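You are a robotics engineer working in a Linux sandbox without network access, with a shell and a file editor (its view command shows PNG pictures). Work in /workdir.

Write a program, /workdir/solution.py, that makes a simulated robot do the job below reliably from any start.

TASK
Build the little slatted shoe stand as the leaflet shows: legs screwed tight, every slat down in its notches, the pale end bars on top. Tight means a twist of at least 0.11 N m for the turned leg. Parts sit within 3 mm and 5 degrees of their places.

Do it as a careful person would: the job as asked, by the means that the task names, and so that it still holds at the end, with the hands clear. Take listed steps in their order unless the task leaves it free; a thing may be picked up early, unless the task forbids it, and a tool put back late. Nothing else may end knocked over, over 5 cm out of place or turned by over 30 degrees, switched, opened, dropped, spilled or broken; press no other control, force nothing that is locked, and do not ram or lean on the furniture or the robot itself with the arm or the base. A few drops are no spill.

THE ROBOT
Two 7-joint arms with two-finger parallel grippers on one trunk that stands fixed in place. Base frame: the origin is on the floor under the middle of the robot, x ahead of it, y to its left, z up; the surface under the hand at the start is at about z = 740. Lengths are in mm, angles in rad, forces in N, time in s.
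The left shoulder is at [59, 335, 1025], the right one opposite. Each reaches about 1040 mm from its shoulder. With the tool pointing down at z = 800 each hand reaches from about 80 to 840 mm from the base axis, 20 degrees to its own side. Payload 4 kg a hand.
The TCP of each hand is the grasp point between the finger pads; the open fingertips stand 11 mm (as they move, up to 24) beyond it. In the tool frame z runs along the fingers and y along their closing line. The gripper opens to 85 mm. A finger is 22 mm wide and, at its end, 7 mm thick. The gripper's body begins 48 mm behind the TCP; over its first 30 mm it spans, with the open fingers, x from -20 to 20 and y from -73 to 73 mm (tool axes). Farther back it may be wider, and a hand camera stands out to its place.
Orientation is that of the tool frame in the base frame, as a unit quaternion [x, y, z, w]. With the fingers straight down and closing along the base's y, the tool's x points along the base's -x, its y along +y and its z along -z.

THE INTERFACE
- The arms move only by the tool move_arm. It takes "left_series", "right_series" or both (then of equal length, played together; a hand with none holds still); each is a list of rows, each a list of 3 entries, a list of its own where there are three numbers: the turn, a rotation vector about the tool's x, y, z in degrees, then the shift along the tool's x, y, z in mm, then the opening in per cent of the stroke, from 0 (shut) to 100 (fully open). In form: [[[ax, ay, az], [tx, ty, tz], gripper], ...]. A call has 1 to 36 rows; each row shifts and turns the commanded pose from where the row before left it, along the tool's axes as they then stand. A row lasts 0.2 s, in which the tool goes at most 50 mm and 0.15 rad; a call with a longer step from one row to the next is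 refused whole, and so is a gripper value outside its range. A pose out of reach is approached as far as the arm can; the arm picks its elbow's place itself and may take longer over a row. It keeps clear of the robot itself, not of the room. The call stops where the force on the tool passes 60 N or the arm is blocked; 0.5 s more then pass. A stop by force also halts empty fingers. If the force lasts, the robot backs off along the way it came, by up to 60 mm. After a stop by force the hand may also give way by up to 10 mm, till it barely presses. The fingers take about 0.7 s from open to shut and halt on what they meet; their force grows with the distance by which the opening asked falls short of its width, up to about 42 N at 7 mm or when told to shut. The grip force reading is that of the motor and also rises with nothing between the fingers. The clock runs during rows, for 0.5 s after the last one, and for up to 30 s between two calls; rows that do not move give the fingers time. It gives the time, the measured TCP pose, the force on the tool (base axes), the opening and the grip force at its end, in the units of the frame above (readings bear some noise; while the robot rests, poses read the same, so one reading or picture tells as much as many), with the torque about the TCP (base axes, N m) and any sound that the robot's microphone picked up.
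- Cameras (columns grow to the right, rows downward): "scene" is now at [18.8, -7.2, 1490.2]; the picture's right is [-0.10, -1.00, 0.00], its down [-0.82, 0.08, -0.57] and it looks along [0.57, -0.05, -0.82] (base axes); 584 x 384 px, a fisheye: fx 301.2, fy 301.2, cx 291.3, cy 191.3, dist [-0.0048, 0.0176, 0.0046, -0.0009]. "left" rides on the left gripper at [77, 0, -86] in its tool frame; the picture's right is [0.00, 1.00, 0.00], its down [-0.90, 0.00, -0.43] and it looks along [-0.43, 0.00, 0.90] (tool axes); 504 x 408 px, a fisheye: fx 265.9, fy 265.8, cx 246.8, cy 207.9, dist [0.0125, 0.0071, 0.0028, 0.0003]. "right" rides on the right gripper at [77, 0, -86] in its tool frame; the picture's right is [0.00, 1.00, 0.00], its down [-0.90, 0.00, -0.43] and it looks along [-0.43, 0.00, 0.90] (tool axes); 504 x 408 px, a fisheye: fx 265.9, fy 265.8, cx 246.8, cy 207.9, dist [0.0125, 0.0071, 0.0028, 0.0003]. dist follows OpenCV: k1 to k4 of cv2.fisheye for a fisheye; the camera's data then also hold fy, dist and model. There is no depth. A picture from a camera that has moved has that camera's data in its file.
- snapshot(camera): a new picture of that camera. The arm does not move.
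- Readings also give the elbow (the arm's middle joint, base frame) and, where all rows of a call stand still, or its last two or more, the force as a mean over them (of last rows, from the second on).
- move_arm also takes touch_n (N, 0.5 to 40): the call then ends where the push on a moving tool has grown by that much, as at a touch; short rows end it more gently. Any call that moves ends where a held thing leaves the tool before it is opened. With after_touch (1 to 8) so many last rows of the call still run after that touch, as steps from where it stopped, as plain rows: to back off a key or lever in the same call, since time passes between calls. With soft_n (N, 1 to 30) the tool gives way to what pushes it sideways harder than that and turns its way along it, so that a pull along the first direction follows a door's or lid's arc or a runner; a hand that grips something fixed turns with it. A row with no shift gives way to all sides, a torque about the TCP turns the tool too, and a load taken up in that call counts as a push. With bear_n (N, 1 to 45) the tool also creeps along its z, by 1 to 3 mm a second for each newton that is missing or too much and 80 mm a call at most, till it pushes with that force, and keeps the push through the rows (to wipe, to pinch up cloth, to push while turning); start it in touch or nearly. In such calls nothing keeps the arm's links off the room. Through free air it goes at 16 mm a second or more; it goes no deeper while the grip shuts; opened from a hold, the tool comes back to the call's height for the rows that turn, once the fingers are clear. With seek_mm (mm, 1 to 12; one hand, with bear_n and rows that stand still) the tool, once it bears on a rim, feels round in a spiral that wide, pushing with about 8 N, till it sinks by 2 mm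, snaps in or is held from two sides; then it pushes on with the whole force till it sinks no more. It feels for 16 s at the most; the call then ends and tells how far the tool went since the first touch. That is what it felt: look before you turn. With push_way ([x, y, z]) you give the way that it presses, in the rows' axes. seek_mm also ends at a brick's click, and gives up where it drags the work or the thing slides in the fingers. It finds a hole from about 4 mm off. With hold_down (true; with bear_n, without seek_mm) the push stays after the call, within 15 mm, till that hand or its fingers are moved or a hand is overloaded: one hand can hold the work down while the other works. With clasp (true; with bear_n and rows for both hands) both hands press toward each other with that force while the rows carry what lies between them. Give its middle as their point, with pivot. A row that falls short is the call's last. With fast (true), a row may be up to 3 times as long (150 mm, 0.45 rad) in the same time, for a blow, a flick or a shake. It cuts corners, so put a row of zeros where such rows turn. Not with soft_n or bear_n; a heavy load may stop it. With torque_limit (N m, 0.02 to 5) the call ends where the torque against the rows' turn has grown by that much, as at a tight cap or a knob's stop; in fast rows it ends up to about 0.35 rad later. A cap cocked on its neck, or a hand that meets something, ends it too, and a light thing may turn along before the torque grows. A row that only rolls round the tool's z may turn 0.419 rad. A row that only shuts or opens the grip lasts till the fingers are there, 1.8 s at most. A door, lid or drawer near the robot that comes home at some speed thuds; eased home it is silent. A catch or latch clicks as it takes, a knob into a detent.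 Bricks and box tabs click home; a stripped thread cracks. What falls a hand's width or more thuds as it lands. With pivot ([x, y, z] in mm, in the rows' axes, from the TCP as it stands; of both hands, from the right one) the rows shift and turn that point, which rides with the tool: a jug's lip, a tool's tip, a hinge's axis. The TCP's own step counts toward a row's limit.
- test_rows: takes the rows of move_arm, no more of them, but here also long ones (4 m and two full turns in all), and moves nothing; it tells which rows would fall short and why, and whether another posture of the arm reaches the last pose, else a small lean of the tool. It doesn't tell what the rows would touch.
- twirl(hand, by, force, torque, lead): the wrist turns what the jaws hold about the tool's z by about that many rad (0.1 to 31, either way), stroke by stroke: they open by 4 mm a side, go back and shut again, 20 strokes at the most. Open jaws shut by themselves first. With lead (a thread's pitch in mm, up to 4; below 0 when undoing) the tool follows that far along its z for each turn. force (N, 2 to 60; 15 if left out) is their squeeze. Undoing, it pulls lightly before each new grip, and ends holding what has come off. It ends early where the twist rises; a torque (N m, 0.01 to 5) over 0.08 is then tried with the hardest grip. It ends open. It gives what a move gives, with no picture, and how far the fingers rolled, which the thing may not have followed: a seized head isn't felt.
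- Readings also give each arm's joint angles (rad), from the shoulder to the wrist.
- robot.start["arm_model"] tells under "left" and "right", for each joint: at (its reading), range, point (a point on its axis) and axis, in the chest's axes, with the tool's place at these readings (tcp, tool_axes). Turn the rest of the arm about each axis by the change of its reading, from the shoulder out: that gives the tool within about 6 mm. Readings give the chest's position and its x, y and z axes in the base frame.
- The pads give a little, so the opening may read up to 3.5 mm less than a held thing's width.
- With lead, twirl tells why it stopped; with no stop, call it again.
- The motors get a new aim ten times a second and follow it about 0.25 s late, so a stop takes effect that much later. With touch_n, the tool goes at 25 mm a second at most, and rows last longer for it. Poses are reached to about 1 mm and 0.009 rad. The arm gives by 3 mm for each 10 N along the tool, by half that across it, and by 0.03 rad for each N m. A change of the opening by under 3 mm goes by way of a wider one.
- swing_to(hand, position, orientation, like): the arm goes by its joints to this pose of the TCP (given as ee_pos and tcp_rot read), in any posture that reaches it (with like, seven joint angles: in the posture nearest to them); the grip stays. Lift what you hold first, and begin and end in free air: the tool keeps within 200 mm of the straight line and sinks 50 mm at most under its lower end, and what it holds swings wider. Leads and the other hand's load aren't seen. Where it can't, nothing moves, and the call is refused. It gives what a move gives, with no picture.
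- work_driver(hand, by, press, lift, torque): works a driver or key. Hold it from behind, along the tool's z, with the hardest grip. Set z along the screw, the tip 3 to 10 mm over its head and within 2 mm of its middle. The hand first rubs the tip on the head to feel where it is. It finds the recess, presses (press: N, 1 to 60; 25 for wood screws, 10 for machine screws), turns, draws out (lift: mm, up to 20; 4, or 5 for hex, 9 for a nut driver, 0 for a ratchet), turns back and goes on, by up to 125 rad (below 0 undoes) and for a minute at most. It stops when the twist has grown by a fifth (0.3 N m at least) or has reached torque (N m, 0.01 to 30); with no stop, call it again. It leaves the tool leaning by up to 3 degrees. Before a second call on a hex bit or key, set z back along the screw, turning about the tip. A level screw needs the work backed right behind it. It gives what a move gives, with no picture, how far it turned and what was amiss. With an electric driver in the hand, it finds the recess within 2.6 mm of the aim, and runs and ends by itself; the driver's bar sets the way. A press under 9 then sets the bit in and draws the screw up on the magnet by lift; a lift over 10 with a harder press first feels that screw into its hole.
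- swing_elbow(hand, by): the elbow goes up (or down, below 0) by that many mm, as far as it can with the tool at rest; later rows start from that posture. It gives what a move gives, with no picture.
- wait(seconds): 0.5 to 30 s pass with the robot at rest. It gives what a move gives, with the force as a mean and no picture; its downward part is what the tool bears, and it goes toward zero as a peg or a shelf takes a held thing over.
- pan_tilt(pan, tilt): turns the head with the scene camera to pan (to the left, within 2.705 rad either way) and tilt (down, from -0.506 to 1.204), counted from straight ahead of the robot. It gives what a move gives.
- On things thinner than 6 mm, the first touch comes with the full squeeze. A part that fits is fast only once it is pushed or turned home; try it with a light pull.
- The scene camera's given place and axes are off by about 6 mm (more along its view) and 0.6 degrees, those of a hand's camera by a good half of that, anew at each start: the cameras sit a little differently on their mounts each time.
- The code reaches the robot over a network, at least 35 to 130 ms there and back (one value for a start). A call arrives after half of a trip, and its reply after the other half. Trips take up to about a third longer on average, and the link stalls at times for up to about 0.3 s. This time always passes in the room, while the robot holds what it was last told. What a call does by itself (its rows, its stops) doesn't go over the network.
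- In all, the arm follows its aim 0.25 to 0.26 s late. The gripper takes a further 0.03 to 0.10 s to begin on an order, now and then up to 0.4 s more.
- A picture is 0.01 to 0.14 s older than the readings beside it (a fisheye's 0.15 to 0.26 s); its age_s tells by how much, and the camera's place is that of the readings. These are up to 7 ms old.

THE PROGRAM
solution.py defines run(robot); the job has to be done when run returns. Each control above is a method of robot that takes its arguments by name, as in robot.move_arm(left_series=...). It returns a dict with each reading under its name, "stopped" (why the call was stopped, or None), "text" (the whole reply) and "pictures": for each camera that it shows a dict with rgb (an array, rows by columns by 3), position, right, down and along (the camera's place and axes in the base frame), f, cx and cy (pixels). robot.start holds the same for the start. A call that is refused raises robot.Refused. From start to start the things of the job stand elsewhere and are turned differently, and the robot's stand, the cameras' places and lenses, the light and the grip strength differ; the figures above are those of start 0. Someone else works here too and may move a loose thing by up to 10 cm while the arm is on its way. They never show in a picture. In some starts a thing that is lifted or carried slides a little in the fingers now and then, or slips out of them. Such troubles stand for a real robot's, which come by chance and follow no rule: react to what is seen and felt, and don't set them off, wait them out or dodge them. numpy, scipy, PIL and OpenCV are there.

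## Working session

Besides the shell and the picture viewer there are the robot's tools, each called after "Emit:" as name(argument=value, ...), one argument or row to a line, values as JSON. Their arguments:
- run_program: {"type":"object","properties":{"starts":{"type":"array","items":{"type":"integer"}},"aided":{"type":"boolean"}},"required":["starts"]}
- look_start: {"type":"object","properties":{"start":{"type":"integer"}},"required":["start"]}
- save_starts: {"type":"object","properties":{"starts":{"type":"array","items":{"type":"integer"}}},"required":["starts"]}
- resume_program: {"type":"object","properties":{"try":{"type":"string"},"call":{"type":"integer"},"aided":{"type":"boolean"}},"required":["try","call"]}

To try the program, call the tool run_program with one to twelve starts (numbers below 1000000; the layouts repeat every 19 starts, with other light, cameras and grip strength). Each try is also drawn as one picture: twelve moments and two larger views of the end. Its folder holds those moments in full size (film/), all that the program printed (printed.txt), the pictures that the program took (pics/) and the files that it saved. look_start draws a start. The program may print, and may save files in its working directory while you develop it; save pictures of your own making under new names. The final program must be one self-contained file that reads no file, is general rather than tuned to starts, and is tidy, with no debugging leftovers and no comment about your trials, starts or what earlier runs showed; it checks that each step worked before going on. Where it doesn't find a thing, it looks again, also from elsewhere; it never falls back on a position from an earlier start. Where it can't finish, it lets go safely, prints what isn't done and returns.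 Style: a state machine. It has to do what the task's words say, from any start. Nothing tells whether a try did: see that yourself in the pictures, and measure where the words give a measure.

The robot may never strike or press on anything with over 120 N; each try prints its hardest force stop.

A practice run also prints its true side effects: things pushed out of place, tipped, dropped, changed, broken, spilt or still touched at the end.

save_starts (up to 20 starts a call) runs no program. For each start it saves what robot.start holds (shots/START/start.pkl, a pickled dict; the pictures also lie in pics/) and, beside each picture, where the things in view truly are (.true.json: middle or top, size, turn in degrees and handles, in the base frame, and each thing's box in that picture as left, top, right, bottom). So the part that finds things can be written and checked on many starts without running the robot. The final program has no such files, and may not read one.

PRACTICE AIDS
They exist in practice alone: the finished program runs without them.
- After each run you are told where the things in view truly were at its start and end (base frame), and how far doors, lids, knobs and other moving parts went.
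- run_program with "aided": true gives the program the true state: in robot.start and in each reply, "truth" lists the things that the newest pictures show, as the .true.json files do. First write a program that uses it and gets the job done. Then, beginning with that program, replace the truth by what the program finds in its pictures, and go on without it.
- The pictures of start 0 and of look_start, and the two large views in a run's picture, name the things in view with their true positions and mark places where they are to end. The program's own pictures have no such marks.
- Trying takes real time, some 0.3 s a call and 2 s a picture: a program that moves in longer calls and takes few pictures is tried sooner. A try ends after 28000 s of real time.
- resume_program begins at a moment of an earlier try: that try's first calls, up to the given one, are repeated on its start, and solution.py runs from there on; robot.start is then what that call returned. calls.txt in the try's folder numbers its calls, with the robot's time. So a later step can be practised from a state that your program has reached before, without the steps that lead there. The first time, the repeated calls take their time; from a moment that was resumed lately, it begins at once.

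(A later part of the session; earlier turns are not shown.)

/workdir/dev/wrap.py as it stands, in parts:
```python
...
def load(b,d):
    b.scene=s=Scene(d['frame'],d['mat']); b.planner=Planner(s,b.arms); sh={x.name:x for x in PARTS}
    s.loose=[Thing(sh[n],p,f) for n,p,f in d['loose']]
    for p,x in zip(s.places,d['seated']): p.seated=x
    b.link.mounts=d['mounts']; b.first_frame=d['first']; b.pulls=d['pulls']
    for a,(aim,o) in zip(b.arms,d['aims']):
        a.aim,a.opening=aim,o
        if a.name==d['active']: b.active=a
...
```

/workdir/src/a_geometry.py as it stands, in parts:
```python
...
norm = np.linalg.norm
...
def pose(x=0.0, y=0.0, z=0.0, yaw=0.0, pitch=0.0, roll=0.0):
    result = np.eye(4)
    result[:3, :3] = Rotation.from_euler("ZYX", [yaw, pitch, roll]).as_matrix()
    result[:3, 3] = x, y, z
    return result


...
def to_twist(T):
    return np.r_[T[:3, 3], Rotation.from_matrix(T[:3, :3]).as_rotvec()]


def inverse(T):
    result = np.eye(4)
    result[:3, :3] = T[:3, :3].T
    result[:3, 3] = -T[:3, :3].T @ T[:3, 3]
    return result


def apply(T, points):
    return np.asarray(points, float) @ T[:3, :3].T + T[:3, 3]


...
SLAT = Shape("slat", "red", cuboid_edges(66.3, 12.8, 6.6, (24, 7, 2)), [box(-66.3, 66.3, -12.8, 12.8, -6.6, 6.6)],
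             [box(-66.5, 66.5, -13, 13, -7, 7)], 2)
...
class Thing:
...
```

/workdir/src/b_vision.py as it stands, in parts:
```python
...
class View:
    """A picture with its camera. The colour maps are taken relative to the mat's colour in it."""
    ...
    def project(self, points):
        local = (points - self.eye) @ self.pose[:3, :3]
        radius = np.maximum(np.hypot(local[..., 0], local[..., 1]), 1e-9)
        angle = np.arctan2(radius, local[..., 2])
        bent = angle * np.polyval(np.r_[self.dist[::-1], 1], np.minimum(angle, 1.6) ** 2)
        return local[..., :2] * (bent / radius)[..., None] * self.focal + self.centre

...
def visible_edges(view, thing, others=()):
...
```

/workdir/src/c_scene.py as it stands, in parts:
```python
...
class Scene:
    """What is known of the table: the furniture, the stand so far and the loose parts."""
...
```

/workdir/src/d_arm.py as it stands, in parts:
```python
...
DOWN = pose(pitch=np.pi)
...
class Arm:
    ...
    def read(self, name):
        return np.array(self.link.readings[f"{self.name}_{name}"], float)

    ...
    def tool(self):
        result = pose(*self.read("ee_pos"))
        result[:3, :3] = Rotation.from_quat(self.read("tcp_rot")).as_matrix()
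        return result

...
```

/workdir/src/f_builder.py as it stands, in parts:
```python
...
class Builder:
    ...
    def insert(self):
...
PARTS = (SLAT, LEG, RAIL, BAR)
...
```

```bash
cd /workdir; head -80 runs/007_start3/debug.txt; ls runs/007_start3 runs/007_start3/pics | head -80; head -20 runs/007_start3/calls.txt
```

```text
== #0 t=0 real=0 calibrate 
   #4 fit frame 0.83 n362 575.2 -20.0 786.0 | 89.8 0.0 -0.0  moved 0.05 -13.20 0.00 | -0.00 0.00 -0.24
   #49 fit frame 0.56 n48 567.2 -17.3 786.0 | 90.1 0.0 -0.0  moved 0.04 0.01 0.00 | 0.00 0.00 -0.00
   #49 fit frame 0.91 n97 567.3 -17.3 786.0 | 90.1 0.0 -0.0  moved 0.03 -0.03 -0.01 | -0.00 -0.00 0.00
   #49 fit frame 0.91 n449 567.2 -17.4 785.9 | 90.1 0.0 -0.0  moved -0.01 0.05 -0.07 | 0.00 0.00 0.00
   #49 fit frame 0.81 n445 567.2 -17.3 786.1 | 90.1 0.0 -0.0  moved 0.04 0.04 0.05 | 0.00 -0.00 0.00
   #49 fit frame 0.87 n589 567.4 -17.5 786.1 | 90.1 0.0 -0.0  moved -0.14 -0.17 0.10 | -0.00 0.00 -0.00
   #49 fit frame 0.85 n331 567.2 -17.5 786.0 | 90.1 0.0 -0.0  moved -0.13 0.03 0.00 | 0.00 0.00 -0.00
   #49 fit frame 0.93 n493 567.2 -17.3 786.1 | 90.1 0.0 -0.0  moved 0.05 -0.01 0.12 | -0.00 -0.00 -0.00
   #49 fit frame 0.87 n362 567.4 -17.3 785.9 | 90.1 0.0 -0.0  moved 0.07 -0.18 -0.10 | -0.00 -0.00 -0.00
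   #49 fit frame 0.94 n507 567.3 -17.2 785.9 | 90.1 0.0 -0.0  moved 0.11 -0.09 -0.08 | -0.00 0.00 -0.00
   #49 fit frame 0.89 n83 567.2 -17.3 786.0 | 90.1 0.0 -0.0  moved 0.05 -0.01 -0.01 | -0.00 0.00 -0.00
   #49 fit frame 0.84 n125 567.3 -17.4 786.0 | 90.1 0.0 -0.0  moved -0.04 -0.03 -0.01 | -0.00 0.00 -0.00
   #49 fit frame 0.83 n462 567.4 -17.4 786.0 | 90.1 0.0 -0.0  moved -0.01 -0.12 -0.02 | -0.00 0.00 0.00
   #49 fit frame 0.78 n449 567.2 -17.3 785.9 | 90.1 0.0 -0.0  moved 0.00 0.08 -0.06 | 0.00 0.00 0.00
   #49 fit frame 0.80 n591 567.1 -17.5 786.0 | 90.1 0.0 -0.0  moved -0.14 0.11 -0.03 | 0.00 0.00 0.00
   #49 fit frame 0.74 n297 567.2 -17.4 786.0 | 90.1 0.0 -0.0  moved -0.04 0.01 -0.05 | 0.00 0.00 0.00
   #49 fit frame 0.84 n493 567.2 -17.3 786.1 | 90.1 0.0 -0.0  moved 0.05 0.05 0.11 | -0.00 -0.00 0.00
   #49 fit frame 0.75 n360 567.1 -17.4 786.0 | 90.1 0.0 -0.0  moved -0.03 0.16 -0.04 | 0.00 0.00 -0.00
   #49 fit frame 0.92 n464 567.1 -17.3 786.0 | 90.1 0.0 -0.0  moved 0.00 0.19 -0.05 | 0.00 0.00 -0.00
>> #49 loose: 11 x slat, 4 x leg, 2 x rail, 2 x end bar
== #49 t=89 real=121 choose 
== #49 t=89 real=122 look left slat -> lower slat 4 part 389.7 37.2 756.0 | 0.2 -0.0 0.0 grasp -0.0 0.0 20.0 | 0.0 -0.0 0.0 open 48
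   #51 fit slat 0.75 n66 389.0 37.8 753.6 | -0.5 -0.5 -1.3  moved -0.68 0.59 -2.37 | -1.28 -0.47 -0.72
   #51 fit slat 0.81 n66 388.7 38.4 756.0 | -0.0 0.0 -0.0  moved -0.25 0.59 -0.00 | -0.00 0.00 0.49
== #51 t=125 real=134 grasp 
   #54 feel False tool-goal [-0.53  0.15  0.4 ] rot [ 0.11 -0.    0.31] F [ 0.8  0.2 -0.1] T [ 0.    0.02 -0.02] z 776.4 stretch 447 q7 98/128
   #57 fit slat 0.83 n56 389.1 38.4 785.7 | 0.0 0.4 0.0  moved 1.00 -0.38 -0.86 | 0.04 0.41 0.07
== #57 t=134 real=140 insert 
   #59 fit slat 0.75 n57 567.8 33.1 801.7 | -0.1 0.1 0.0  moved 0.22 -0.09 -0.50 | -0.02 -0.10 -0.57
   #59 fit frame 0.84 n307 567.1 -16.8 786.0 | 90.2 0.0 -0.0  moved 0.55 0.14 0.00 | 0.00 -0.00 0.06
   #62 feel True tool-goal [ 0.31 -0.7   6.75] rot [-0.    0.06 -0.21] F [0.3 0.  1.5] T [-0.02  0.01  0.  ] z 813.4 stretch 597 q7 122/139
   #64 fit slat 0.65 n56 566.6 32.0 802.4 | 0.3 0.3 0.0  moved -0.38 -0.29 0.20 | -0.01 0.19 -0.03
   #64 fit slat 0.75 n48 557.4 31.8 803.8 | -0.1 -4.3 0.0  moved 2.49 -0.42 1.54 | 0.01 -4.42 -0.52
   #64 fit slat 0.67 n57 568.6 31.9 801.9 | 0.2 1.0 -0.7  moved 1.63 -0.45 -0.33 | -0.74 0.92 -0.15
   #64 fit slat 0.62 n58 581.8 32.3 797.7 | 0.6 5.3 -0.5  moved 2.87 -0.08 -4.49 | -0.49 5.21 0.26
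   #64 fit slat 0.59 n58 574.9 32.0 800.1 | 0.3 3.2 -0.5  moved 8.01 -0.33 3.82 | -0.55 3.16 -0.04
   #64 fit slat 0.66 n56 566.4 31.9 802.7 | 0.2 0.5 0.0  moved -0.41 -0.42 0.58 | -0.03 12.42 -0.22
   #64 fit slat 0.56 n57 567.3 32.3 798.7 | 0.7 6.0 0.2  moved 1.06 -0.04 -3.40 | 0.11 -6.10 0.28
   #64 fit frame 0.87 n295 566.8 -17.1 786.0 | 90.1 0.0 -0.0  moved -0.33 0.28 -0.00 | 0.00 0.00 -0.04
   #67 feel True tool-goal [ 0.44 -1.19  9.35] rot [-0.01 -0.34 -0.07] F [-0.5  1.1  0. ] T [ 0.01 -0.04 -0.02] z 813.8 stretch 625 q7 126/140
   #69 fit slat 0.63 n47 567.1 32.7 802.2 | 0.7 -1.5 -0.0  moved 0.38 0.17 -0.18 | -0.03 -1.59 0.53
   #69 fit slat 0.41 n45 555.0 32.5 800.6 | 0.6 2.7 0.0  moved 0.29 -0.05 -1.82 | 0.00 2.53 0.38
   #69 fit slat 0.64 n57 574.3 32.6 800.7 | 0.2 -0.7 -0.2  moved 7.61 -0.04 -1.60 | -0.20 -0.83 0.03
   #69 fit slat 0.51 n58 580.4 32.7 799.7 | 0.5 2.6 -0.3  moved 1.73 0.10 -2.62 | -0.31 2.49 0.31
   #69 fit slat 0.60 n50 567.0 32.8 798.0 | 0.9 6.5 0.0  moved 0.35 0.21 1.68 | -0.06 6.39 0.72
   #69 fit slat 0.77 n47 567.2 32.7 802.6 | 0.5 -4.2 -0.3  moved 0.50 0.13 0.15 | -0.31 7.62 0.37
   #69 fit slat 0.54 n57 565.8 32.8 797.9 | 0.9 7.0 0.3  moved 0.05 0.23 -4.54 | 0.17 -5.14 0.73
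   #69 fit frame 0.76 n273 567.7 -16.6 786.0 | 90.3 0.0 -0.0  moved 0.48 -0.87 0.00 | 0.00 -0.00 0.17
   #72 feel True tool-goal [ 0.94 -0.81  9.72] rot [ 0.04 -0.13 -0.32] F [-0.3  1.4  1.5] T [ 0.04 -0.12  0.03] z 813.2 stretch 649 q7 130/141
   #74 fit slat 0.64 n45 568.3 34.0 800.9 | 0.9 -0.6 -0.1  moved -0.11 0.51 -0.88 | -0.09 -0.56 0.43
   #74 fit slat 0.44 n46 552.4 33.9 799.5 | 1.3 3.7 0.1  moved -3.94 0.49 -2.33 | 0.02 3.68 0.81
   #74 fit slat 0.61 n57 568.3 34.1 797.3 | 1.1 6.0 -0.0  moved -0.02 0.60 -4.52 | -0.07 6.03 0.59
   #74 fit slat 0.51 n50 579.0 34.0 799.2 | 0.7 1.5 -0.0  moved -1.39 0.40 -2.59 | -0.06 1.51 0.15
   #74 fit slat 0.59 n57 568.1 34.1 797.2 | 1.1 7.2 -0.0  moved -0.25 0.58 1.42 | -0.06 7.25 0.56
   #74 fit slat 0.75 n39 568.2 34.0 801.5 | 0.7 -3.7 -0.3  moved -0.25 0.44 -0.31 | -0.34 8.30 0.23
   #74 fit slat 0.64 n57 568.4 34.1 797.3 | 1.1 5.9 0.1  moved 0.99 0.61 -4.42 | -0.04 -6.11 0.57
   #74 fit frame 0.85 n260 567.1 -17.1 786.0 | 90.2 0.0 -0.0  moved -0.46 0.54 -0.00 | 0.00 0.00 -0.11
   #77 feel True tool-goal [ 0.2  -0.74  9.08] rot [ 0.06 -0.27 -0.03] F [0.5 0.1 0.3] T [ 0.    0.01 -0.03] z 812.2 stretch 665 q7 133/142
   #79 fit slat 0.56 n43 564.9 32.7 800.8 | 0.5 0.5 -0.0  moved -0.40 -0.19 -1.07 | 0.01 0.33 0.28
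   #79 fit slat 0.47 n47 548.0 32.6 800.9 | 0.5 0.9 0.0  moved -5.32 -0.27 -1.08 | 0.05 0.72 0.25
   #79 fit slat 0.64 n47 563.0 32.7 800.7 | 0.5 0.5 -0.0  moved -2.27 -0.18 -1.25 | 0.01 0.28 0.28
   #79 fit slat 0.66 n35 577.3 32.9 800.5 | 0.5 0.6 -0.0  moved -0.00 -0.12 -1.35 | 0.02 0.38 0.28
   #79 fit slat 0.61 n46 562.2 32.9 798.6 | 0.9 4.5 -0.0  moved -3.13 0.02 2.68 | -0.02 4.27 0.65
   #79 fit slat 0.63 n40 564.2 32.9 799.3 | 0.2 -2.0 -0.0  moved -1.65 -0.03 -2.32 | 0.00 9.74 0.01
   #79 fit slat 0.49 n51 561.6 32.9 796.6 | 1.0 10.4 -0.0  moved -2.52 0.04 -6.00 | -0.13 -1.79 0.78
   #79 fit frame 0.83 n256 567.1 -17.2 786.0 | 90.2 0.0 -0.0  moved -0.14 0.02 -0.00 | 0.00 0.00 0.01
   #82 feel True tool-goal [-0.05 -0.39  8.22] rot [ 0.08  0.22 -0.18] F [-0.6  0.2  1.7] T [-0.01  0.1   0.02] z 812.7 stretch 655 q7 132/142
   #84 fit slat 0.59 n36 567.2 34.1 801.3 | 0.3 -1.6 0.0  moved -0.01 -0.17 0.52 | 0.01 -1.73 -0.26
   #84 fit slat 0.48 n48 552.8 34.1 799.6 | 0.9 2.9 -0.0  moved -2.38 -0.00 -1.22 | -0.00 2.82 0.35
   #84 fit slat 0.49 n49 567.2 34.3 799.3 | 0.9 3.0 -0.0  moved 0.00 0.06 -1.54 | -0.01 2.88 0.35
   #84 fit slat 0.53 n45 580.0 34.5 798.4 | 0.9 3.3 0.2  moved 0.84 0.17 -2.36 | 0.21 3.19 0.39
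   #84 fit slat 0.49 n49 567.2 34.3 799.2 | 0.9 3.0 -0.0  moved 0.02 0.06 4.37 | -0.01 2.90 0.35
   #84 fit slat 0.56 n34 567.2 33.9 800.0 | 0.4 -6.9 0.1  moved -0.13 -0.40 -0.86 | 0.07 4.98 -0.09
   #84 fit slat 0.54 n44 567.8 34.0 796.6 | 0.5 6.7 0.0  moved 1.55 -0.24 -3.99 | 0.03 -5.42 -0.05
   #84 fit frame 0.84 n229 567.3 -17.3 786.0 | 90.2 0.0 -0.0  moved -0.02 -0.16 -0.00 | -0.00 0.00 0.00
   #87 feel True tool-goal [-0.08 -0.24  7.03] rot [ 0.14  0.22 -0.04] F [-0.3  0.7  1. ] T [0.02 0.1  0.01] z 811.0 stretch 663 q7 133/142
   #89 fit slat 0.60 n36 566.0 31.7 799.8 | 0.9 -0.8 0.0  moved 0.00 -0.19 -1.18 | 0.02 -0.90 0.65
   #89 fit slat 0.58 n40 552.5 31.5 799.3 | 0.9 -0.4 0.0  moved -1.46 -0.27 -1.68 | 0.04 -0.48 0.59
   #89 fit slat 0.77 n38 561.1 31.8 801.4 | 0.6 1.5 -0.1  moved -4.86 -0.03 0.41 | -0.15 1.35 0.34
runs/007_start3:
calls.txt
debug.txt
film
film.png
log.pkl
pics
printed.txt
solution.py
state_0049.pkl
state_0101.pkl

runs/007_start3/pics:
000_left.json
000_left.png
000_right.json
000_right.png
000_scene.json
000_scene.png
006_scene.json
006_scene.png
008_right.json
008_right.png
011_right.json
011_right.png
014_right.json
014_right.png
016_right.json
016_right.png
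019_right.json
019_right.png
021_right.json
021_right.png
024_right.json
024_right.png
026_right.json
026_right.png
029_right.json
029_right.png
031_right.json
031_right.png
034_right.json
034_right.png
038_left.json
038_left.png
041_left.json
041_left.png
043_left.json
043_left.png
046_left.json
046_left.png
048_left.json
048_left.png
051_left.json
051_left.png
053_left.json
053_left.png
056_left.json
056_left.png
058_left.json
058_left.png
061_left.json
061_left.png
063_left.json
063_left.png
066_left.json
066_left.png
073_left.json
073_left.png
075_left.json
075_left.png
081_left.json
081_left.png
087_left.json
087_left.png
093_left.json
093_left.png
099_left.json
099_left.png
105_left.json
1 5.5 s move_arm
2 11.1 s move_arm
3 12.2 s pan_tilt
4 12.3 s snapshot
5 17.2 s move_arm
6 17.3 s snapshot
7 19.8 s move_arm
8 19.9 s snapshot
9 23.7 s move_arm
10 23.8 s snapshot
11 26.3 s move_arm
12 26.4 s snapshot
13 30.2 s move_arm
14 30.3 s snapshot
15 32.6 s move_arm
16 32.7 s snapshot
17 35.3 s move_arm
18 35.4 s snapshot
19 38.1 s move_arm
20 38.2 s snapshot
```

View /workdir/runs/007_start3/film.png

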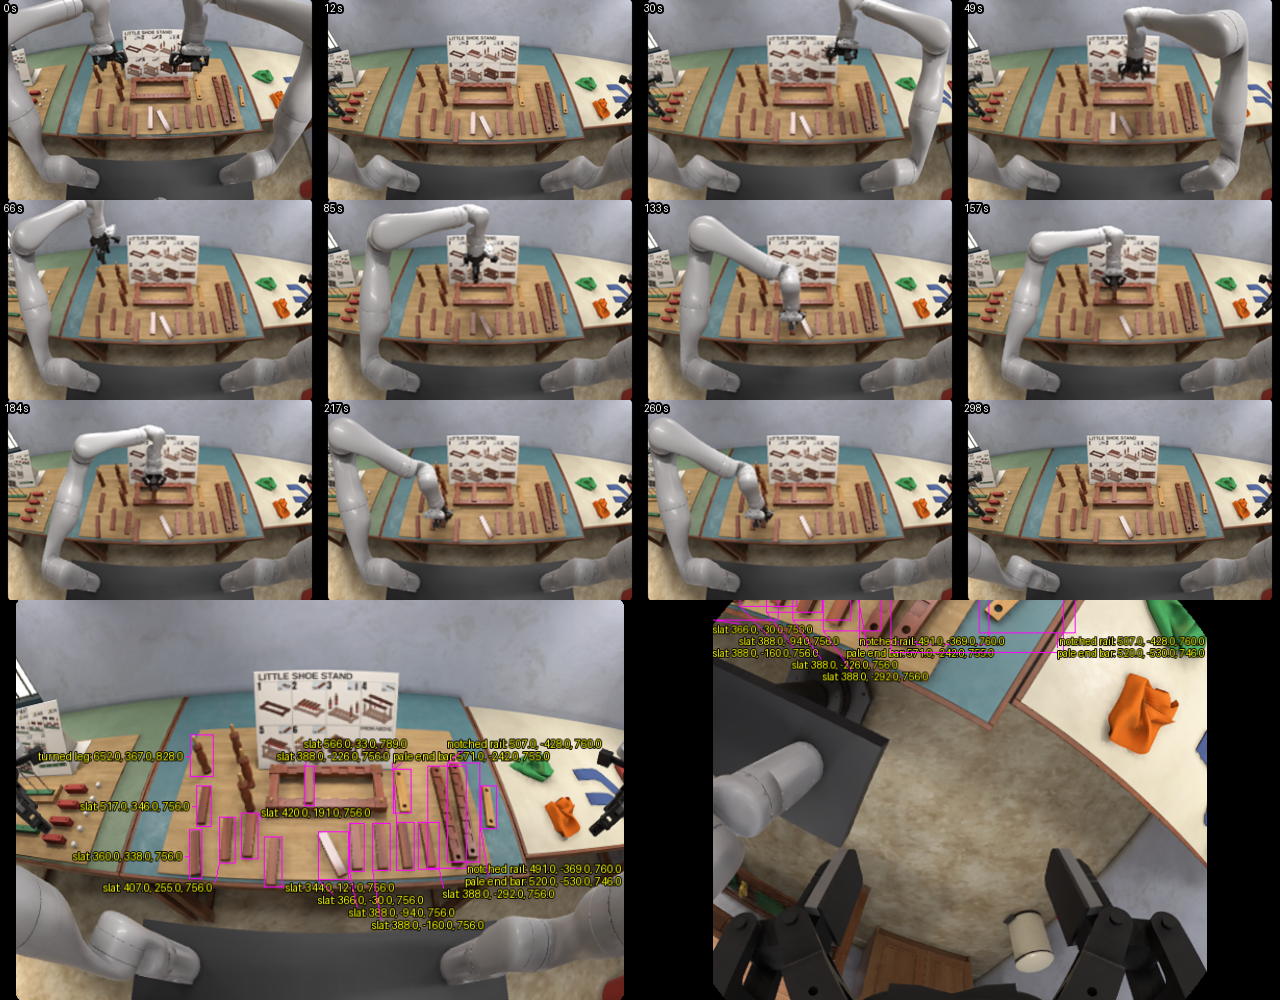

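```bash
cd /workdir; sed -n 80,135p runs/007_start3/debug.txt; cat > dev/lib.py <<'EOF'
import sys,glob,pickle,json,time
sys.path.insert(0,'/workdir/dev')
for f in sorted(glob.glob('/workdir/src/*.py')): exec(compile(open(f).read(),f,'exec'))
np.set_printoptions(precision=2,suppress=True,linewidth=200)
def save(name,im):
    if im.dtype!=np.uint8: im=(np.clip(np.nan_to_num(im),0,1)*255).astype(np.uint8)
    cv2.imwrite('/workdir/view/'+name,cv2.cvtColor(im,cv2.COLOR_RGB2BGR) if im.ndim==3 else im)
def zoom(im,k): return cv2.resize(im,None,fx=k,fy=k,interpolation=cv2.INTER_CUBIC)
MP=np.stack(np.meshgrid(np.arange(300,750,12.),np.arange(-450,450,12.),[749.]),-1).reshape(-1,3)
def log_of(run):
    run=glob.glob(f'/workdir/runs/{run}*')[0]
    f=open(run+'/log.pkl','rb'); log=[]
    while True:
        try: x=pickle.load(f)
        except EOFError: break
        if isinstance(x,list): return x
        log.append(x)
    return log
def state_of(run,n=None):
    run=glob.glob(f'/workdir/runs/{run}*')[0]
    fs=sorted(glob.glob(run+'/state_*.pkl'))
    if n is not None: fs=[f for f in fs if int(f[-8:-4])<=n] or fs[:1]
    return pickle.load(open(fs[-1],'rb'))
def scene_of(d):
    s=Scene(d['frame'],d['mat']); sh={x.name:x for x in PARTS}
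    s.loose=[Thing(sh[n],p,f) for n,p,f in d['loose']]
    for p,x in zip(s.places,d['seated']): p.seated=x
    return s
def views_of(run,mounts=None,only=None):
    log=log_of(run); last={}; out={}
    for k,(n,kw,r) in enumerate(log):
        last.update(r)
        if n=='snapshot' and (only is None or k in only):
            c=kw['camera']; T=w=None
            if c!='scene':
                T=np.eye(4); T[:3,:3]=Rotation.from_quat(last[c+'_tcp_rot']).as_matrix(); T[:3,3]=last[c+'_ee_pos']; w=last[c+'_width']
            out[k]=View(r['pictures'][c],c,(mounts or {}).get(c,np.eye(4)),MP,T,w); out[k].truth=r.get('truth')
    return out,log
def truth(i):
    seen={}
    for c in ['scene','left','right']:
        for t in json.load(open(f'/workdir/shots/{i%19}/pics/000_{c}.true.json'))['things']: seen[tuple(t['centre'])]=t
    return list(seen.values())
def overlay(v,things,k=2,im=None,col=(0,255,0),others=()):
    im=zoom(v.rgb,k) if im is None else im
    for t in things:
        e=visible_edges(v,t,others)
        for u in e.pixels: cv2.circle(im,(int((u[0]+.5)*k*4-2),int((u[1]+.5)*k*4-2)),4,col,-1,cv2.LINE_AA,2)
    return im
def tile(ims,cols=2):
    h=max(i.shape[0] for i in ims); w=max(i.shape[1] for i in ims); W=np.zeros((h*((len(ims)+cols-1)//cols),w*min(cols,len(ims)),3),np.uint8)
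    for j,i in enumerate(ims): W[(j//cols)*h:(j//cols)*h+i.shape[0],(j%cols)*w:(j%cols)*w+i.shape[1]]=i
    return W
def ps(T): return '%.1f %.1f %.1f | %.1f %.1f %.1f'%(*T[:3,3],*Rotation.from_matrix(T[:3,:3]).as_euler('ZYX',degrees=True))
def tw(T): t=to_twist(T); return '%.2f %.2f %.2f | %.2f %.2f %.2f'%(*t[:3],*np.degrees(t[3:]))
EOF
cat > dev/v.py <<'EOF'
from lib import *
# v.py RUN calls... : montage of snapshots
run=sys.argv[1]; ks=list(map(int,sys.argv[2:]))
V,log=views_of(run,None,ks)
ims=[]
for k in ks:
    im=zoom(V[k].rgb,1.5 if len(ks)<=4 else 1).copy(); cv2.putText(im,str(k),(5,20),0,0.7,(255,255,0),2); ims.append(im)
save('m.png',tile(ims,2 if len(ks)<=4 else 3))
EOF
cd dev; python v.py 007 51 57 59 109
```

```text
   #89 fit slat 0.77 n38 561.1 31.8 801.4 | 0.6 1.5 -0.1  moved -4.86 -0.03 0.41 | -0.15 1.35 0.34
   #89 fit slat 0.41 n43 577.8 32.0 800.5 | 0.6 0.8 -0.0  moved -0.18 0.10 -0.39 | -0.02 0.64 0.31
   #89 fit slat 0.58 n36 566.0 31.9 801.0 | 0.6 1.8 0.0  moved 0.01 0.02 6.09 | -0.01 1.64 0.34
   #89 fit slat 0.68 n36 566.7 31.8 796.9 | 0.7 -4.6 -0.0  moved -0.08 -0.07 -4.09 | 0.02 7.32 0.43
   #89 fit slat 0.62 n57 560.4 31.8 798.1 | 0.4 7.4 0.1  moved -4.89 -0.10 -3.98 | 0.04 -4.74 0.10
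   #89 fit frame 0.84 n225 567.2 -17.2 786.0 | 90.2 0.0 -0.0  moved 0.10 0.04 -0.00 | -0.00 0.00 0.03
   #92 feel True tool-goal [-0.24 -0.22  8.43] rot [-0.01  0.09 -0.11] F [-0.9  0.5  1.4] T [ 0.   -0.06 -0.02] z 812.1 stretch 661 q7 133/142
   #94 fit slat 0.77 n38 568.2 34.0 799.5 | 0.6 -1.9 0.0  moved 0.57 0.07 -2.07 | -0.02 -2.07 0.34
   #94 fit frame 0.83 n230 567.1 -17.1 786.0 | 90.2 0.0 -0.0  moved 0.09 0.11 -0.00 | -0.00 0.00 -0.02
   #97 feel True tool-goal [-0.13  1.    3.72] rot [ 0.02 -0.02  0.1 ] F [0.5 0.1 0.6] T [-0.01 -0.04  0.02] z 809.3 stretch 668 q7 135/143
== #97 t=195 real=199 verify 
   #101 fit frame 0.83 n393 567.0 -17.1 786.0 | 90.2 0.0 -0.0  moved 0.01 0.11 -0.00 | -0.00 -0.00 -0.06
   #101 fit slat 0.77 n62 567.0 33.1 789.9 | -179.0 1.1 -0.1  moved -0.15 -0.20 1.93 | -0.09 1.05 0.81
   seat lower slat 4 True -0.15 -0.20 1.93 | -0.09 1.05 0.81
>> #101 lower slat 4 is in
== #101 t=199 real=204 choose 
== #101 t=199 real=204 look left slat -> lower slat 5 part 389.4 170.5 756.0 | -0.1 0.0 0.0 grasp -0.0 0.0 20.0 | 0.0 -0.0 0.0 open 48
   #103 fit slat 0.87 n68 389.1 168.7 754.2 | -0.1 -0.7 2.3  moved -0.36 -1.79 -1.77 | 2.33 -0.67 0.01
   #103 fit slat 0.84 n66 388.9 168.5 756.0 | -0.1 0.0 0.0  moved -0.15 -0.25 -0.00 | 0.00 0.00 -0.03
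== #103 t=204 real=208 grasp 
   #106 feel False tool-goal [-1.1   0.01  1.6 ] rot [ 0.12  0.23 -0.02] F [0.8 0.9 0.8] T [-0.02  0.    0.01] z 777.6 stretch 375 q7 108/143
   #109 fit slat 0.35 n56 389.4 168.1 785.2 | -0.7 -1.0 0.1  moved -0.02 -0.53 -0.26 | 0.05 -0.97 -0.52
   #109 fit slat 0.32 n57 377.9 168.3 784.5 | -0.5 -1.3 0.1  moved 0.45 -0.43 -1.03 | 0.07 -1.32 -0.41
   #109 fit slat 0.37 n58 389.4 168.1 784.9 | -0.6 -1.7 0.1  moved 0.01 -0.54 -0.56 | 0.08 -1.70 -0.51
   #109 fit slat 0.48 n49 401.4 168.0 785.6 | -0.7 -1.3 0.1  moved -0.00 -0.64 0.11 | 0.10 -1.26 -0.52
   #109 fit slat 0.37 n57 388.3 168.1 784.8 | -0.6 -1.7 0.1  moved -1.08 -0.52 5.30 | 0.08 -1.73 -0.51
   #109 fit slat 0.37 n58 389.4 168.1 784.9 | -0.6 -1.9 0.1  moved -0.10 -0.53 -0.57 | 0.08 10.14 -0.51
   #109 fit slat 0.37 n58 389.5 168.1 785.0 | -0.6 -1.5 0.0  moved 0.17 -0.54 -0.52 | 0.09 -13.51 -0.50
>> #109 grasp: the slat isn't seen in the left hand
== #109 t=213 real=215 recover 
== #109 t=213 real=216 set_down 
   #111 fit slat 0.33 n57 390.5 191.8 765.4 | -0.4 0.5 0.2  moved -0.10 -0.73 -1.91 | 0.07 0.26 -0.61
   #111 fit slat 0.28 n58 378.6 191.5 763.3 | -0.2 -1.2 0.3  moved -0.01 -0.92 -4.04 | 0.15 -1.47 -0.38
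   #111 fit slat 0.40 n52 389.9 191.5 763.5 | -0.1 -1.5 0.3  moved -0.75 -0.98 -3.80 | 0.17 -1.72 -0.31
   #111 fit slat 0.45 n52 402.6 191.5 763.7 | -0.0 -2.3 0.3  moved -0.01 -1.05 -3.55 | 0.18 -2.53 -0.24
   #111 fit slat 0.35 n59 389.8 191.5 763.3 | -0.1 -1.7 0.3  moved -0.85 -0.98 2.05 | 0.15 -1.91 -0.31
   #111 fit slat 0.41 n52 389.8 191.5 763.4 | -0.1 -1.7 0.3  moved -1.62 -0.98 -3.60 | 0.17 10.09 -0.32
   #111 fit slat 0.35 n59 390.0 191.5 763.5 | -0.1 -1.3 0.3  moved 0.17 -0.98 -3.81 | 0.17 -13.54 -0.32
>> #111 set_down: the slat isn't seen in the left hand
== #111 t=217 real=220 recover 
== #111 t=217 real=220 set_down 
   #113 fit slat 0.33 n58 392.2 191.1 763.9 | -0.1 -0.4 0.2  moved -0.00 -0.70 -2.41 | 0.08 -0.62 -0.27
   #113 fit slat 0.26 n58 380.2 191.0 762.4 | -0.1 -1.0 0.2  moved -0.00 -0.72 -3.96 | 0.12 -1.23 -0.28
   #113 fit slat 0.32 n58 392.2 191.0 762.4 | 0.1 -2.1 0.3  moved -0.00 -0.79 -3.88 | 0.14 -2.35 -0.14
   #113 fit slat 0.48 n50 406.6 191.1 763.4 | 0.1 -2.1 0.2  moved 2.37 -0.79 -2.79 | 0.13 -2.29 -0.13
   #113 fit slat 0.37 n51 392.2 191.0 762.4 | 0.0 -2.1 0.2  moved -0.01 -0.78 2.14 | 0.12 -2.28 -0.16
   #113 fit slat 0.37 n51 393.1 191.0 762.3 | 0.1 -2.6 0.3  moved 0.01 -0.81 -4.13 | 0.14 9.22 -0.13
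   #113 fit slat 0.33 n58 391.5 191.0 762.6 | 0.0 -1.6 0.2  moved 0.03 -0.77 -3.76 | 0.13 -13.86 -0.15
>> #113 set_down: the slat isn't seen in the left hand
== #113 t=221 real=224 recover 
== #113 t=221 real=224 set_down 
   #115 fit slat 0.28 n57 392.0 192.6 764.2 | -1.0 0.4 0.1  moved -0.03 0.08 -1.31 | -0.01 0.15 -1.20
   #115 fit slat 0.30 n51 380.0 191.6 761.2 | -0.0 -1.1 0.3  moved -0.01 -0.85 -4.36 | 0.15 -1.36 -0.22
   #115 fit slat 0.39 n51 391.4 191.7 761.5 | 0.0 -1.8 0.3  moved -0.63 -0.85 -4.01 | 0.15 -2.03 -0.18
   #115 fit slat 0.44 n51 404.0 191.6 761.7 | 0.2 -3.0 0.3  moved 0.00 -0.93 -3.74 | 0.16 -3.26 -0.04
   #115 fit slat 0.39 n51 391.6 191.6 761.3 | 0.0 -1.7 0.3  moved -0.43 -0.87 1.81 | 0.14 -1.97 -0.18
```

View /workdir/view/m.png

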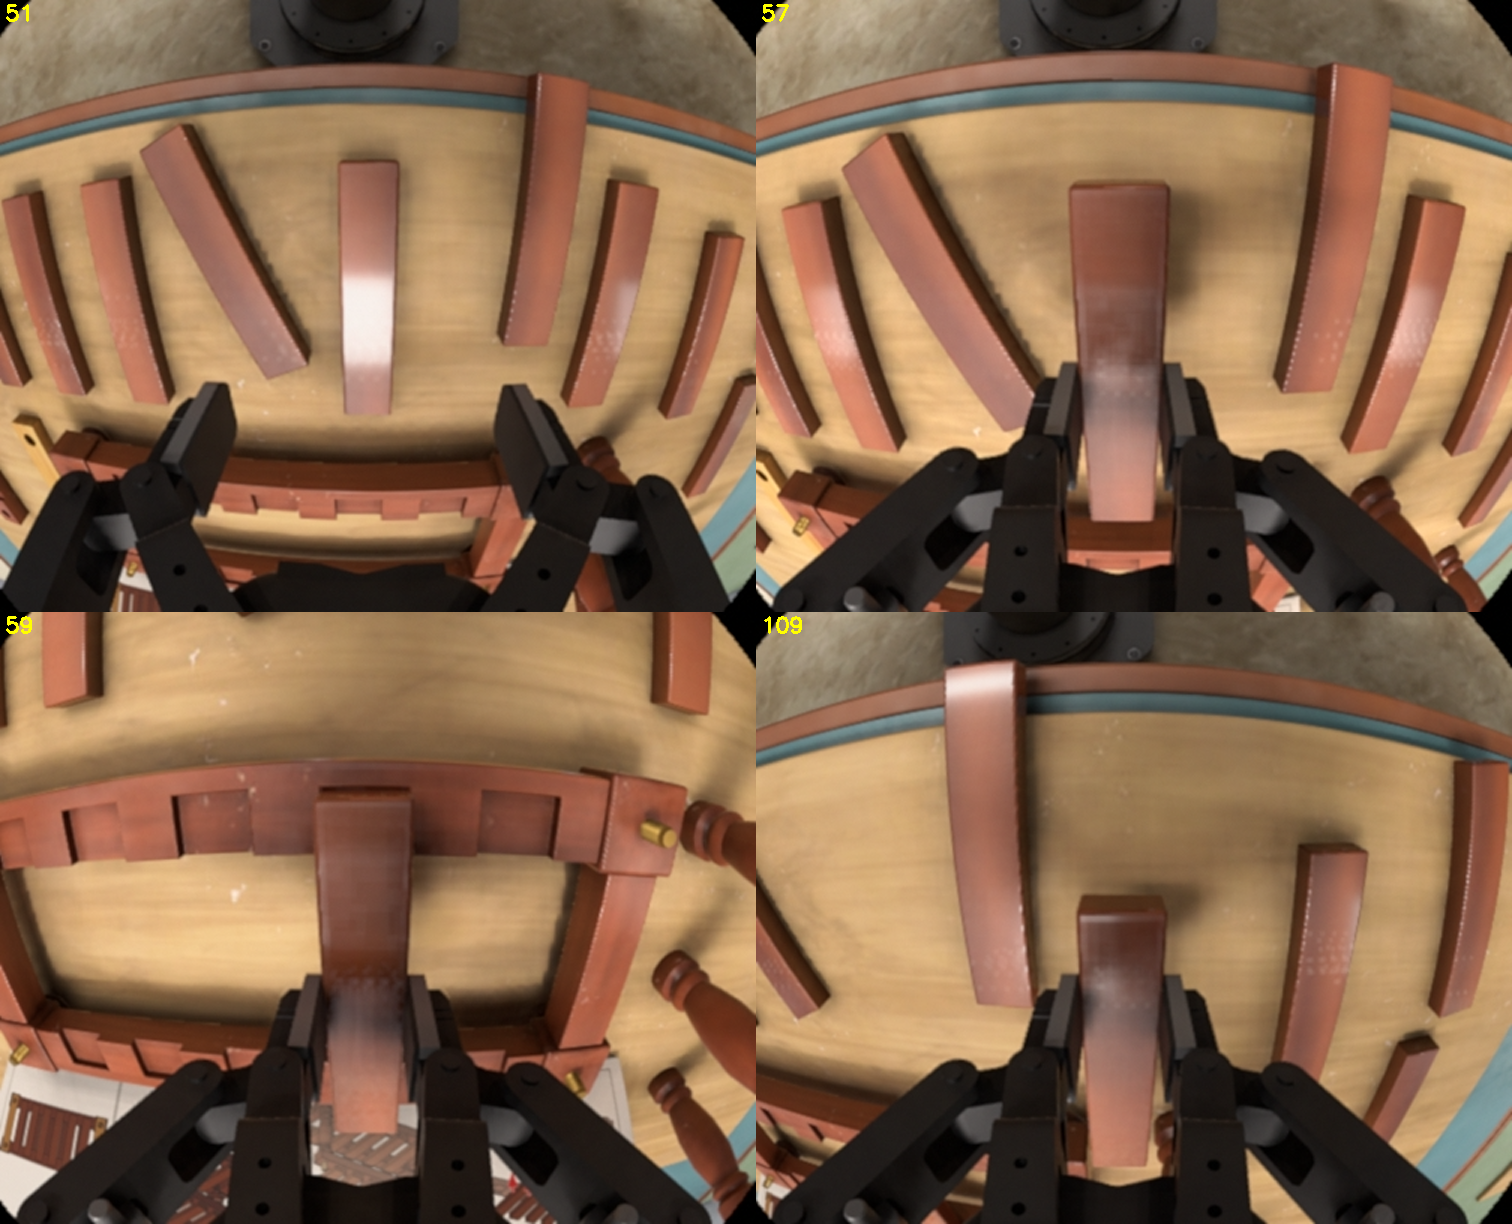

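```bash
cd /workdir/dev; tail -3 ../runs/007_start3/debug.txt; cat > a1.py <<'EOF'
from lib import *
V,log=views_of('007',None,range(50,116))
for k,v in V.items():
    t=[t for t in v.truth if t['name']=='slat']
    t=min(t,key=lambda t:norm(np.array(t['centre'])-v.tool[:3,3]))
    print(k,ps(v.tool@DOWN),'w',v.width,t, log[k-1][2].get('left_gripper_force'))
for k in range(52,58): print(k,log[k][0],log[k][2]['text'][:0],log[k][2].get('left_ee_pos'),log[k][2].get('left_width'),log[k][2].get('left_ft_force'),log[k][2].get('left_gripper_force'),log[k][2].get('time'))
for k in range(104,110): print(k,log[k][0],log[k][2]['text'][:0],log[k][2].get('left_ee_pos'),log[k][2].get('left_width'),log[k][2].get('left_ft_force'),log[k][2].get('left_gripper_force'),log[k][2].get('time'))
EOF
python a1.py
```

```text
>> #149 set_down: the slat isn't seen in the left hand
>> #150 not done: lower slat 1, lower slat 2, lower slat 3, lower slat 5, leg 1, leg 2, leg 3, leg 4, rail 1, rail 2, upper slat 1, upper slat 2, upper slat 3, upper slat 4, upper slat 5, upper slat 6, end bar 1, end bar 2
end real=295 cpu=80
51 389.5 37.4 845.8 | 0.2 0.1 -0.1 w 85.1 {'name': 'slat', 'centre': [388.0, 38.0, 756.0], 'size': [26.0, 133.0, 14.0], 'yaw': -90.0, 'tilt': 0, 'foot_top_z': [749.0, 763.0]} 0.1
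57 387.7 38.8 806.9 | -0.3 -0.0 -0.1 w 26.0 {'name': 'slat', 'centre': [387.0, 39.0, 787.0], 'size': [26.0, 133.0, 14.0], 'yaw': -90.0, 'tilt': 0, 'foot_top_z': [780.0, 794.0]} 37.1
59 566.1 33.6 823.4 | 0.1 -0.2 -0.1 w 26.0 {'name': 'slat', 'centre': [566.0, 34.0, 803.0], 'size': [26.0, 133.0, 14.0], 'yaw': -90.0, 'tilt': 0, 'foot_top_z': [796.0, 810.0]} 37.0
64 565.2 32.8 823.9 | 0.6 -0.2 -0.1 w 26.0 {'name': 'slat', 'centre': [565.0, 33.0, 803.0], 'size': [26.0, 133.0, 14.0], 'yaw': -89.0, 'tilt': 0, 'foot_top_z': [796.0, 810.0]} 37.1
69 576.0 33.6 821.8 | 0.9 4.2 -0.1 w 26.0 {'name': 'slat', 'centre': [574.0, 33.0, 802.0], 'size': [26.0, 133.0, 14.0], 'yaw': -89.0, 'tilt': 0, 'foot_top_z': [794.0, 810.0]} 36.9
74 578.6 34.3 820.3 | 0.9 8.5 0.3 w 26.0 {'name': 'slat', 'centre': [575.0, 34.0, 801.0], 'size': [26.0, 133.0, 14.0], 'yaw': -89.0, 'tilt': 0, 'foot_top_z': [794.0, 808.0]} 36.3
79 577.0 33.1 820.0 | 0.5 12.4 0.6 w 26.0 {'name': 'slat', 'centre': [572.0, 33.0, 801.0], 'size': [26.0, 133.0, 14.0], 'yaw': -90.0, 'tilt': 0, 'foot_top_z': [794.0, 809.0]} 36.5
84 566.7 34.5 820.3 | 0.5 11.9 0.6 w 26.0 {'name': 'slat', 'centre': [562.0, 34.0, 802.0], 'size': [26.0, 133.0, 14.0], 'yaw': -90.0, 'tilt': 0, 'foot_top_z': [794.0, 809.0]} 36.6
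89 566.1 32.3 819.9 | 0.5 13.7 0.6 w 26.0 {'name': 'slat', 'centre': [561.0, 32.0, 802.0], 'size': [26.0, 133.0, 14.0], 'yaw': -90.0, 'tilt': 1, 'foot_top_z': [793.0, 810.0]} 36.9
94 572.2 34.3 820.2 | 0.2 12.4 0.8 w 26.0 {'name': 'slat', 'centre': [567.0, 35.0, 802.0], 'size': [26.0, 133.0, 14.0], 'yaw': -90.0, 'tilt': 0, 'foot_top_z': [794.0, 809.0]} 36.8
101 569.2 32.3 880.1 | -0.2 14.4 0.8 w 85.4 {'name': 'slat', 'centre': [566.0, 33.0, 789.0], 'size': [26.0, 133.0, 14.0], 'yaw': -90.0, 'tilt': 0, 'foot_top_z': [782.0, 796.0]} 0.1
103 388.2 170.6 846.7 | -0.1 0.2 -0.1 w 85.4 {'name': 'slat', 'centre': [388.0, 170.0, 756.0], 'size': [26.0, 133.0, 14.0], 'yaw': -90.0, 'tilt': 0, 'foot_top_z': [749.0, 763.0]} 0.0
109 388.1 168.7 807.1 | -0.1 0.2 -0.1 w 26.1 {'name': 'slat', 'centre': [419.0, 168.0, 785.0], 'size': [26.0, 133.0, 14.0], 'yaw': -91.0, 'tilt': 0, 'foot_top_z': [778.0, 792.0]} 36.3
111 389.4 192.5 788.9 | 0.2 0.5 0.0 w 26.1 {'name': 'slat', 'centre': [421.0, 192.0, 767.0], 'size': [26.0, 133.0, 14.0], 'yaw': -90.0, 'tilt': 0, 'foot_top_z': [760.0, 775.0]} 36.6
113 391.0 191.8 787.9 | 0.2 0.5 0.0 w 26.1 {'name': 'slat', 'centre': [422.0, 192.0, 766.0], 'size': [26.0, 133.0, 14.0], 'yaw': -90.0, 'tilt': 0, 'foot_top_z': [759.0, 774.0]} 36.7
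115 390.8 192.5 787.1 | 0.2 0.5 0.0 w 26.1 {'name': 'slat', 'centre': [422.0, 193.0, 765.0], 'size': [26.0, 133.0, 14.0], 'yaw': -90.0, 'tilt': 0, 'foot_top_z': [758.0, 773.0]} 36.9
52 move_arm  [388.3, 38.7, 820.6] 48.6 [-0.2, 0.8, -0.4] 0.1 127.3
53 move_arm  [388.8, 38.3, 802.7] 48.6 [0.3, -0.8, -1.0] 0.0 128.9
54 move_arm  [388.2, 38.5, 776.4] 48.6 [0.8, 0.2, -0.1] 0.1 131.3
55 move_arm  [388.3, 38.4, 776.3] 26.0 [-0.1, 0.4, -0.9] 36.9 132.5
56 move_arm  [387.7, 38.8, 806.9] 26.0 [-0.1, 0.1, -0.4] 37.1 134.5
57 snapshot  None None None None None
104 move_arm  [388.0, 168.7, 821.5] 48.1 [-0.1, -0.3, -0.1] 0.1 206.2
105 move_arm  [388.2, 168.1, 803.1] 48.1 [-0.6, -0.6, -0.1] 0.1 207.8
106 move_arm  [387.8, 168.5, 777.6] 48.1 [0.8, 0.9, 0.8] 0.1 210.2
107 move_arm  [387.6, 168.5, 777.6] 26.1 [-0.9, 0.3, 0.6] 36.8 211.4
108 move_arm  [388.1, 168.7, 807.1] 26.1 [-0.4, -0.2, 0.0] 36.3 213.4
109 snapshot  None None None None None
```

```bash
cd /workdir/dev; cat > a2.py <<'EOF'
from lib import *
d=state_of('007',49)
V,log=views_of('007',d['mounts'],[51,57,59,64,103])
print({k:tw(m) for k,m in d['mounts'].items()})
def crop(v,things,c,k=8,r=(45,22)):
    u=v.project(np.array(c,float)); x0,y0=int(u[0])-r[0],int(u[1])-r[1]
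    im=overlay(v,things,k)
    return im[y0*k:(y0+2*r[1])*k,x0*k:(x0+2*r[0])*k]
ims=[]
H=inverse(pose(388.3,38.4,776.3))@pose(388.2,38.4,756)
for k in (51,57,59):
    v=V[k]; print(k,log[k][2]['pictures']['left']['age_s'])
    T=pose(388.2,38.4,756) if k==51 else v.tool@DOWN@H
    for e in (-66,66): ims.append(crop(v,[Thing(SLAT,T)],apply(T,(e,0,3))))
save('m.png',tile(ims,2))
EOF
python a2.py
```

```text
{'left': '1.47 -2.01 -1.31 | -0.09 0.16 -0.30', 'right': '0.77 -0.45 9.99 | -0.29 0.01 0.22'}
51 0.262
57 0.247
59 0.244
```

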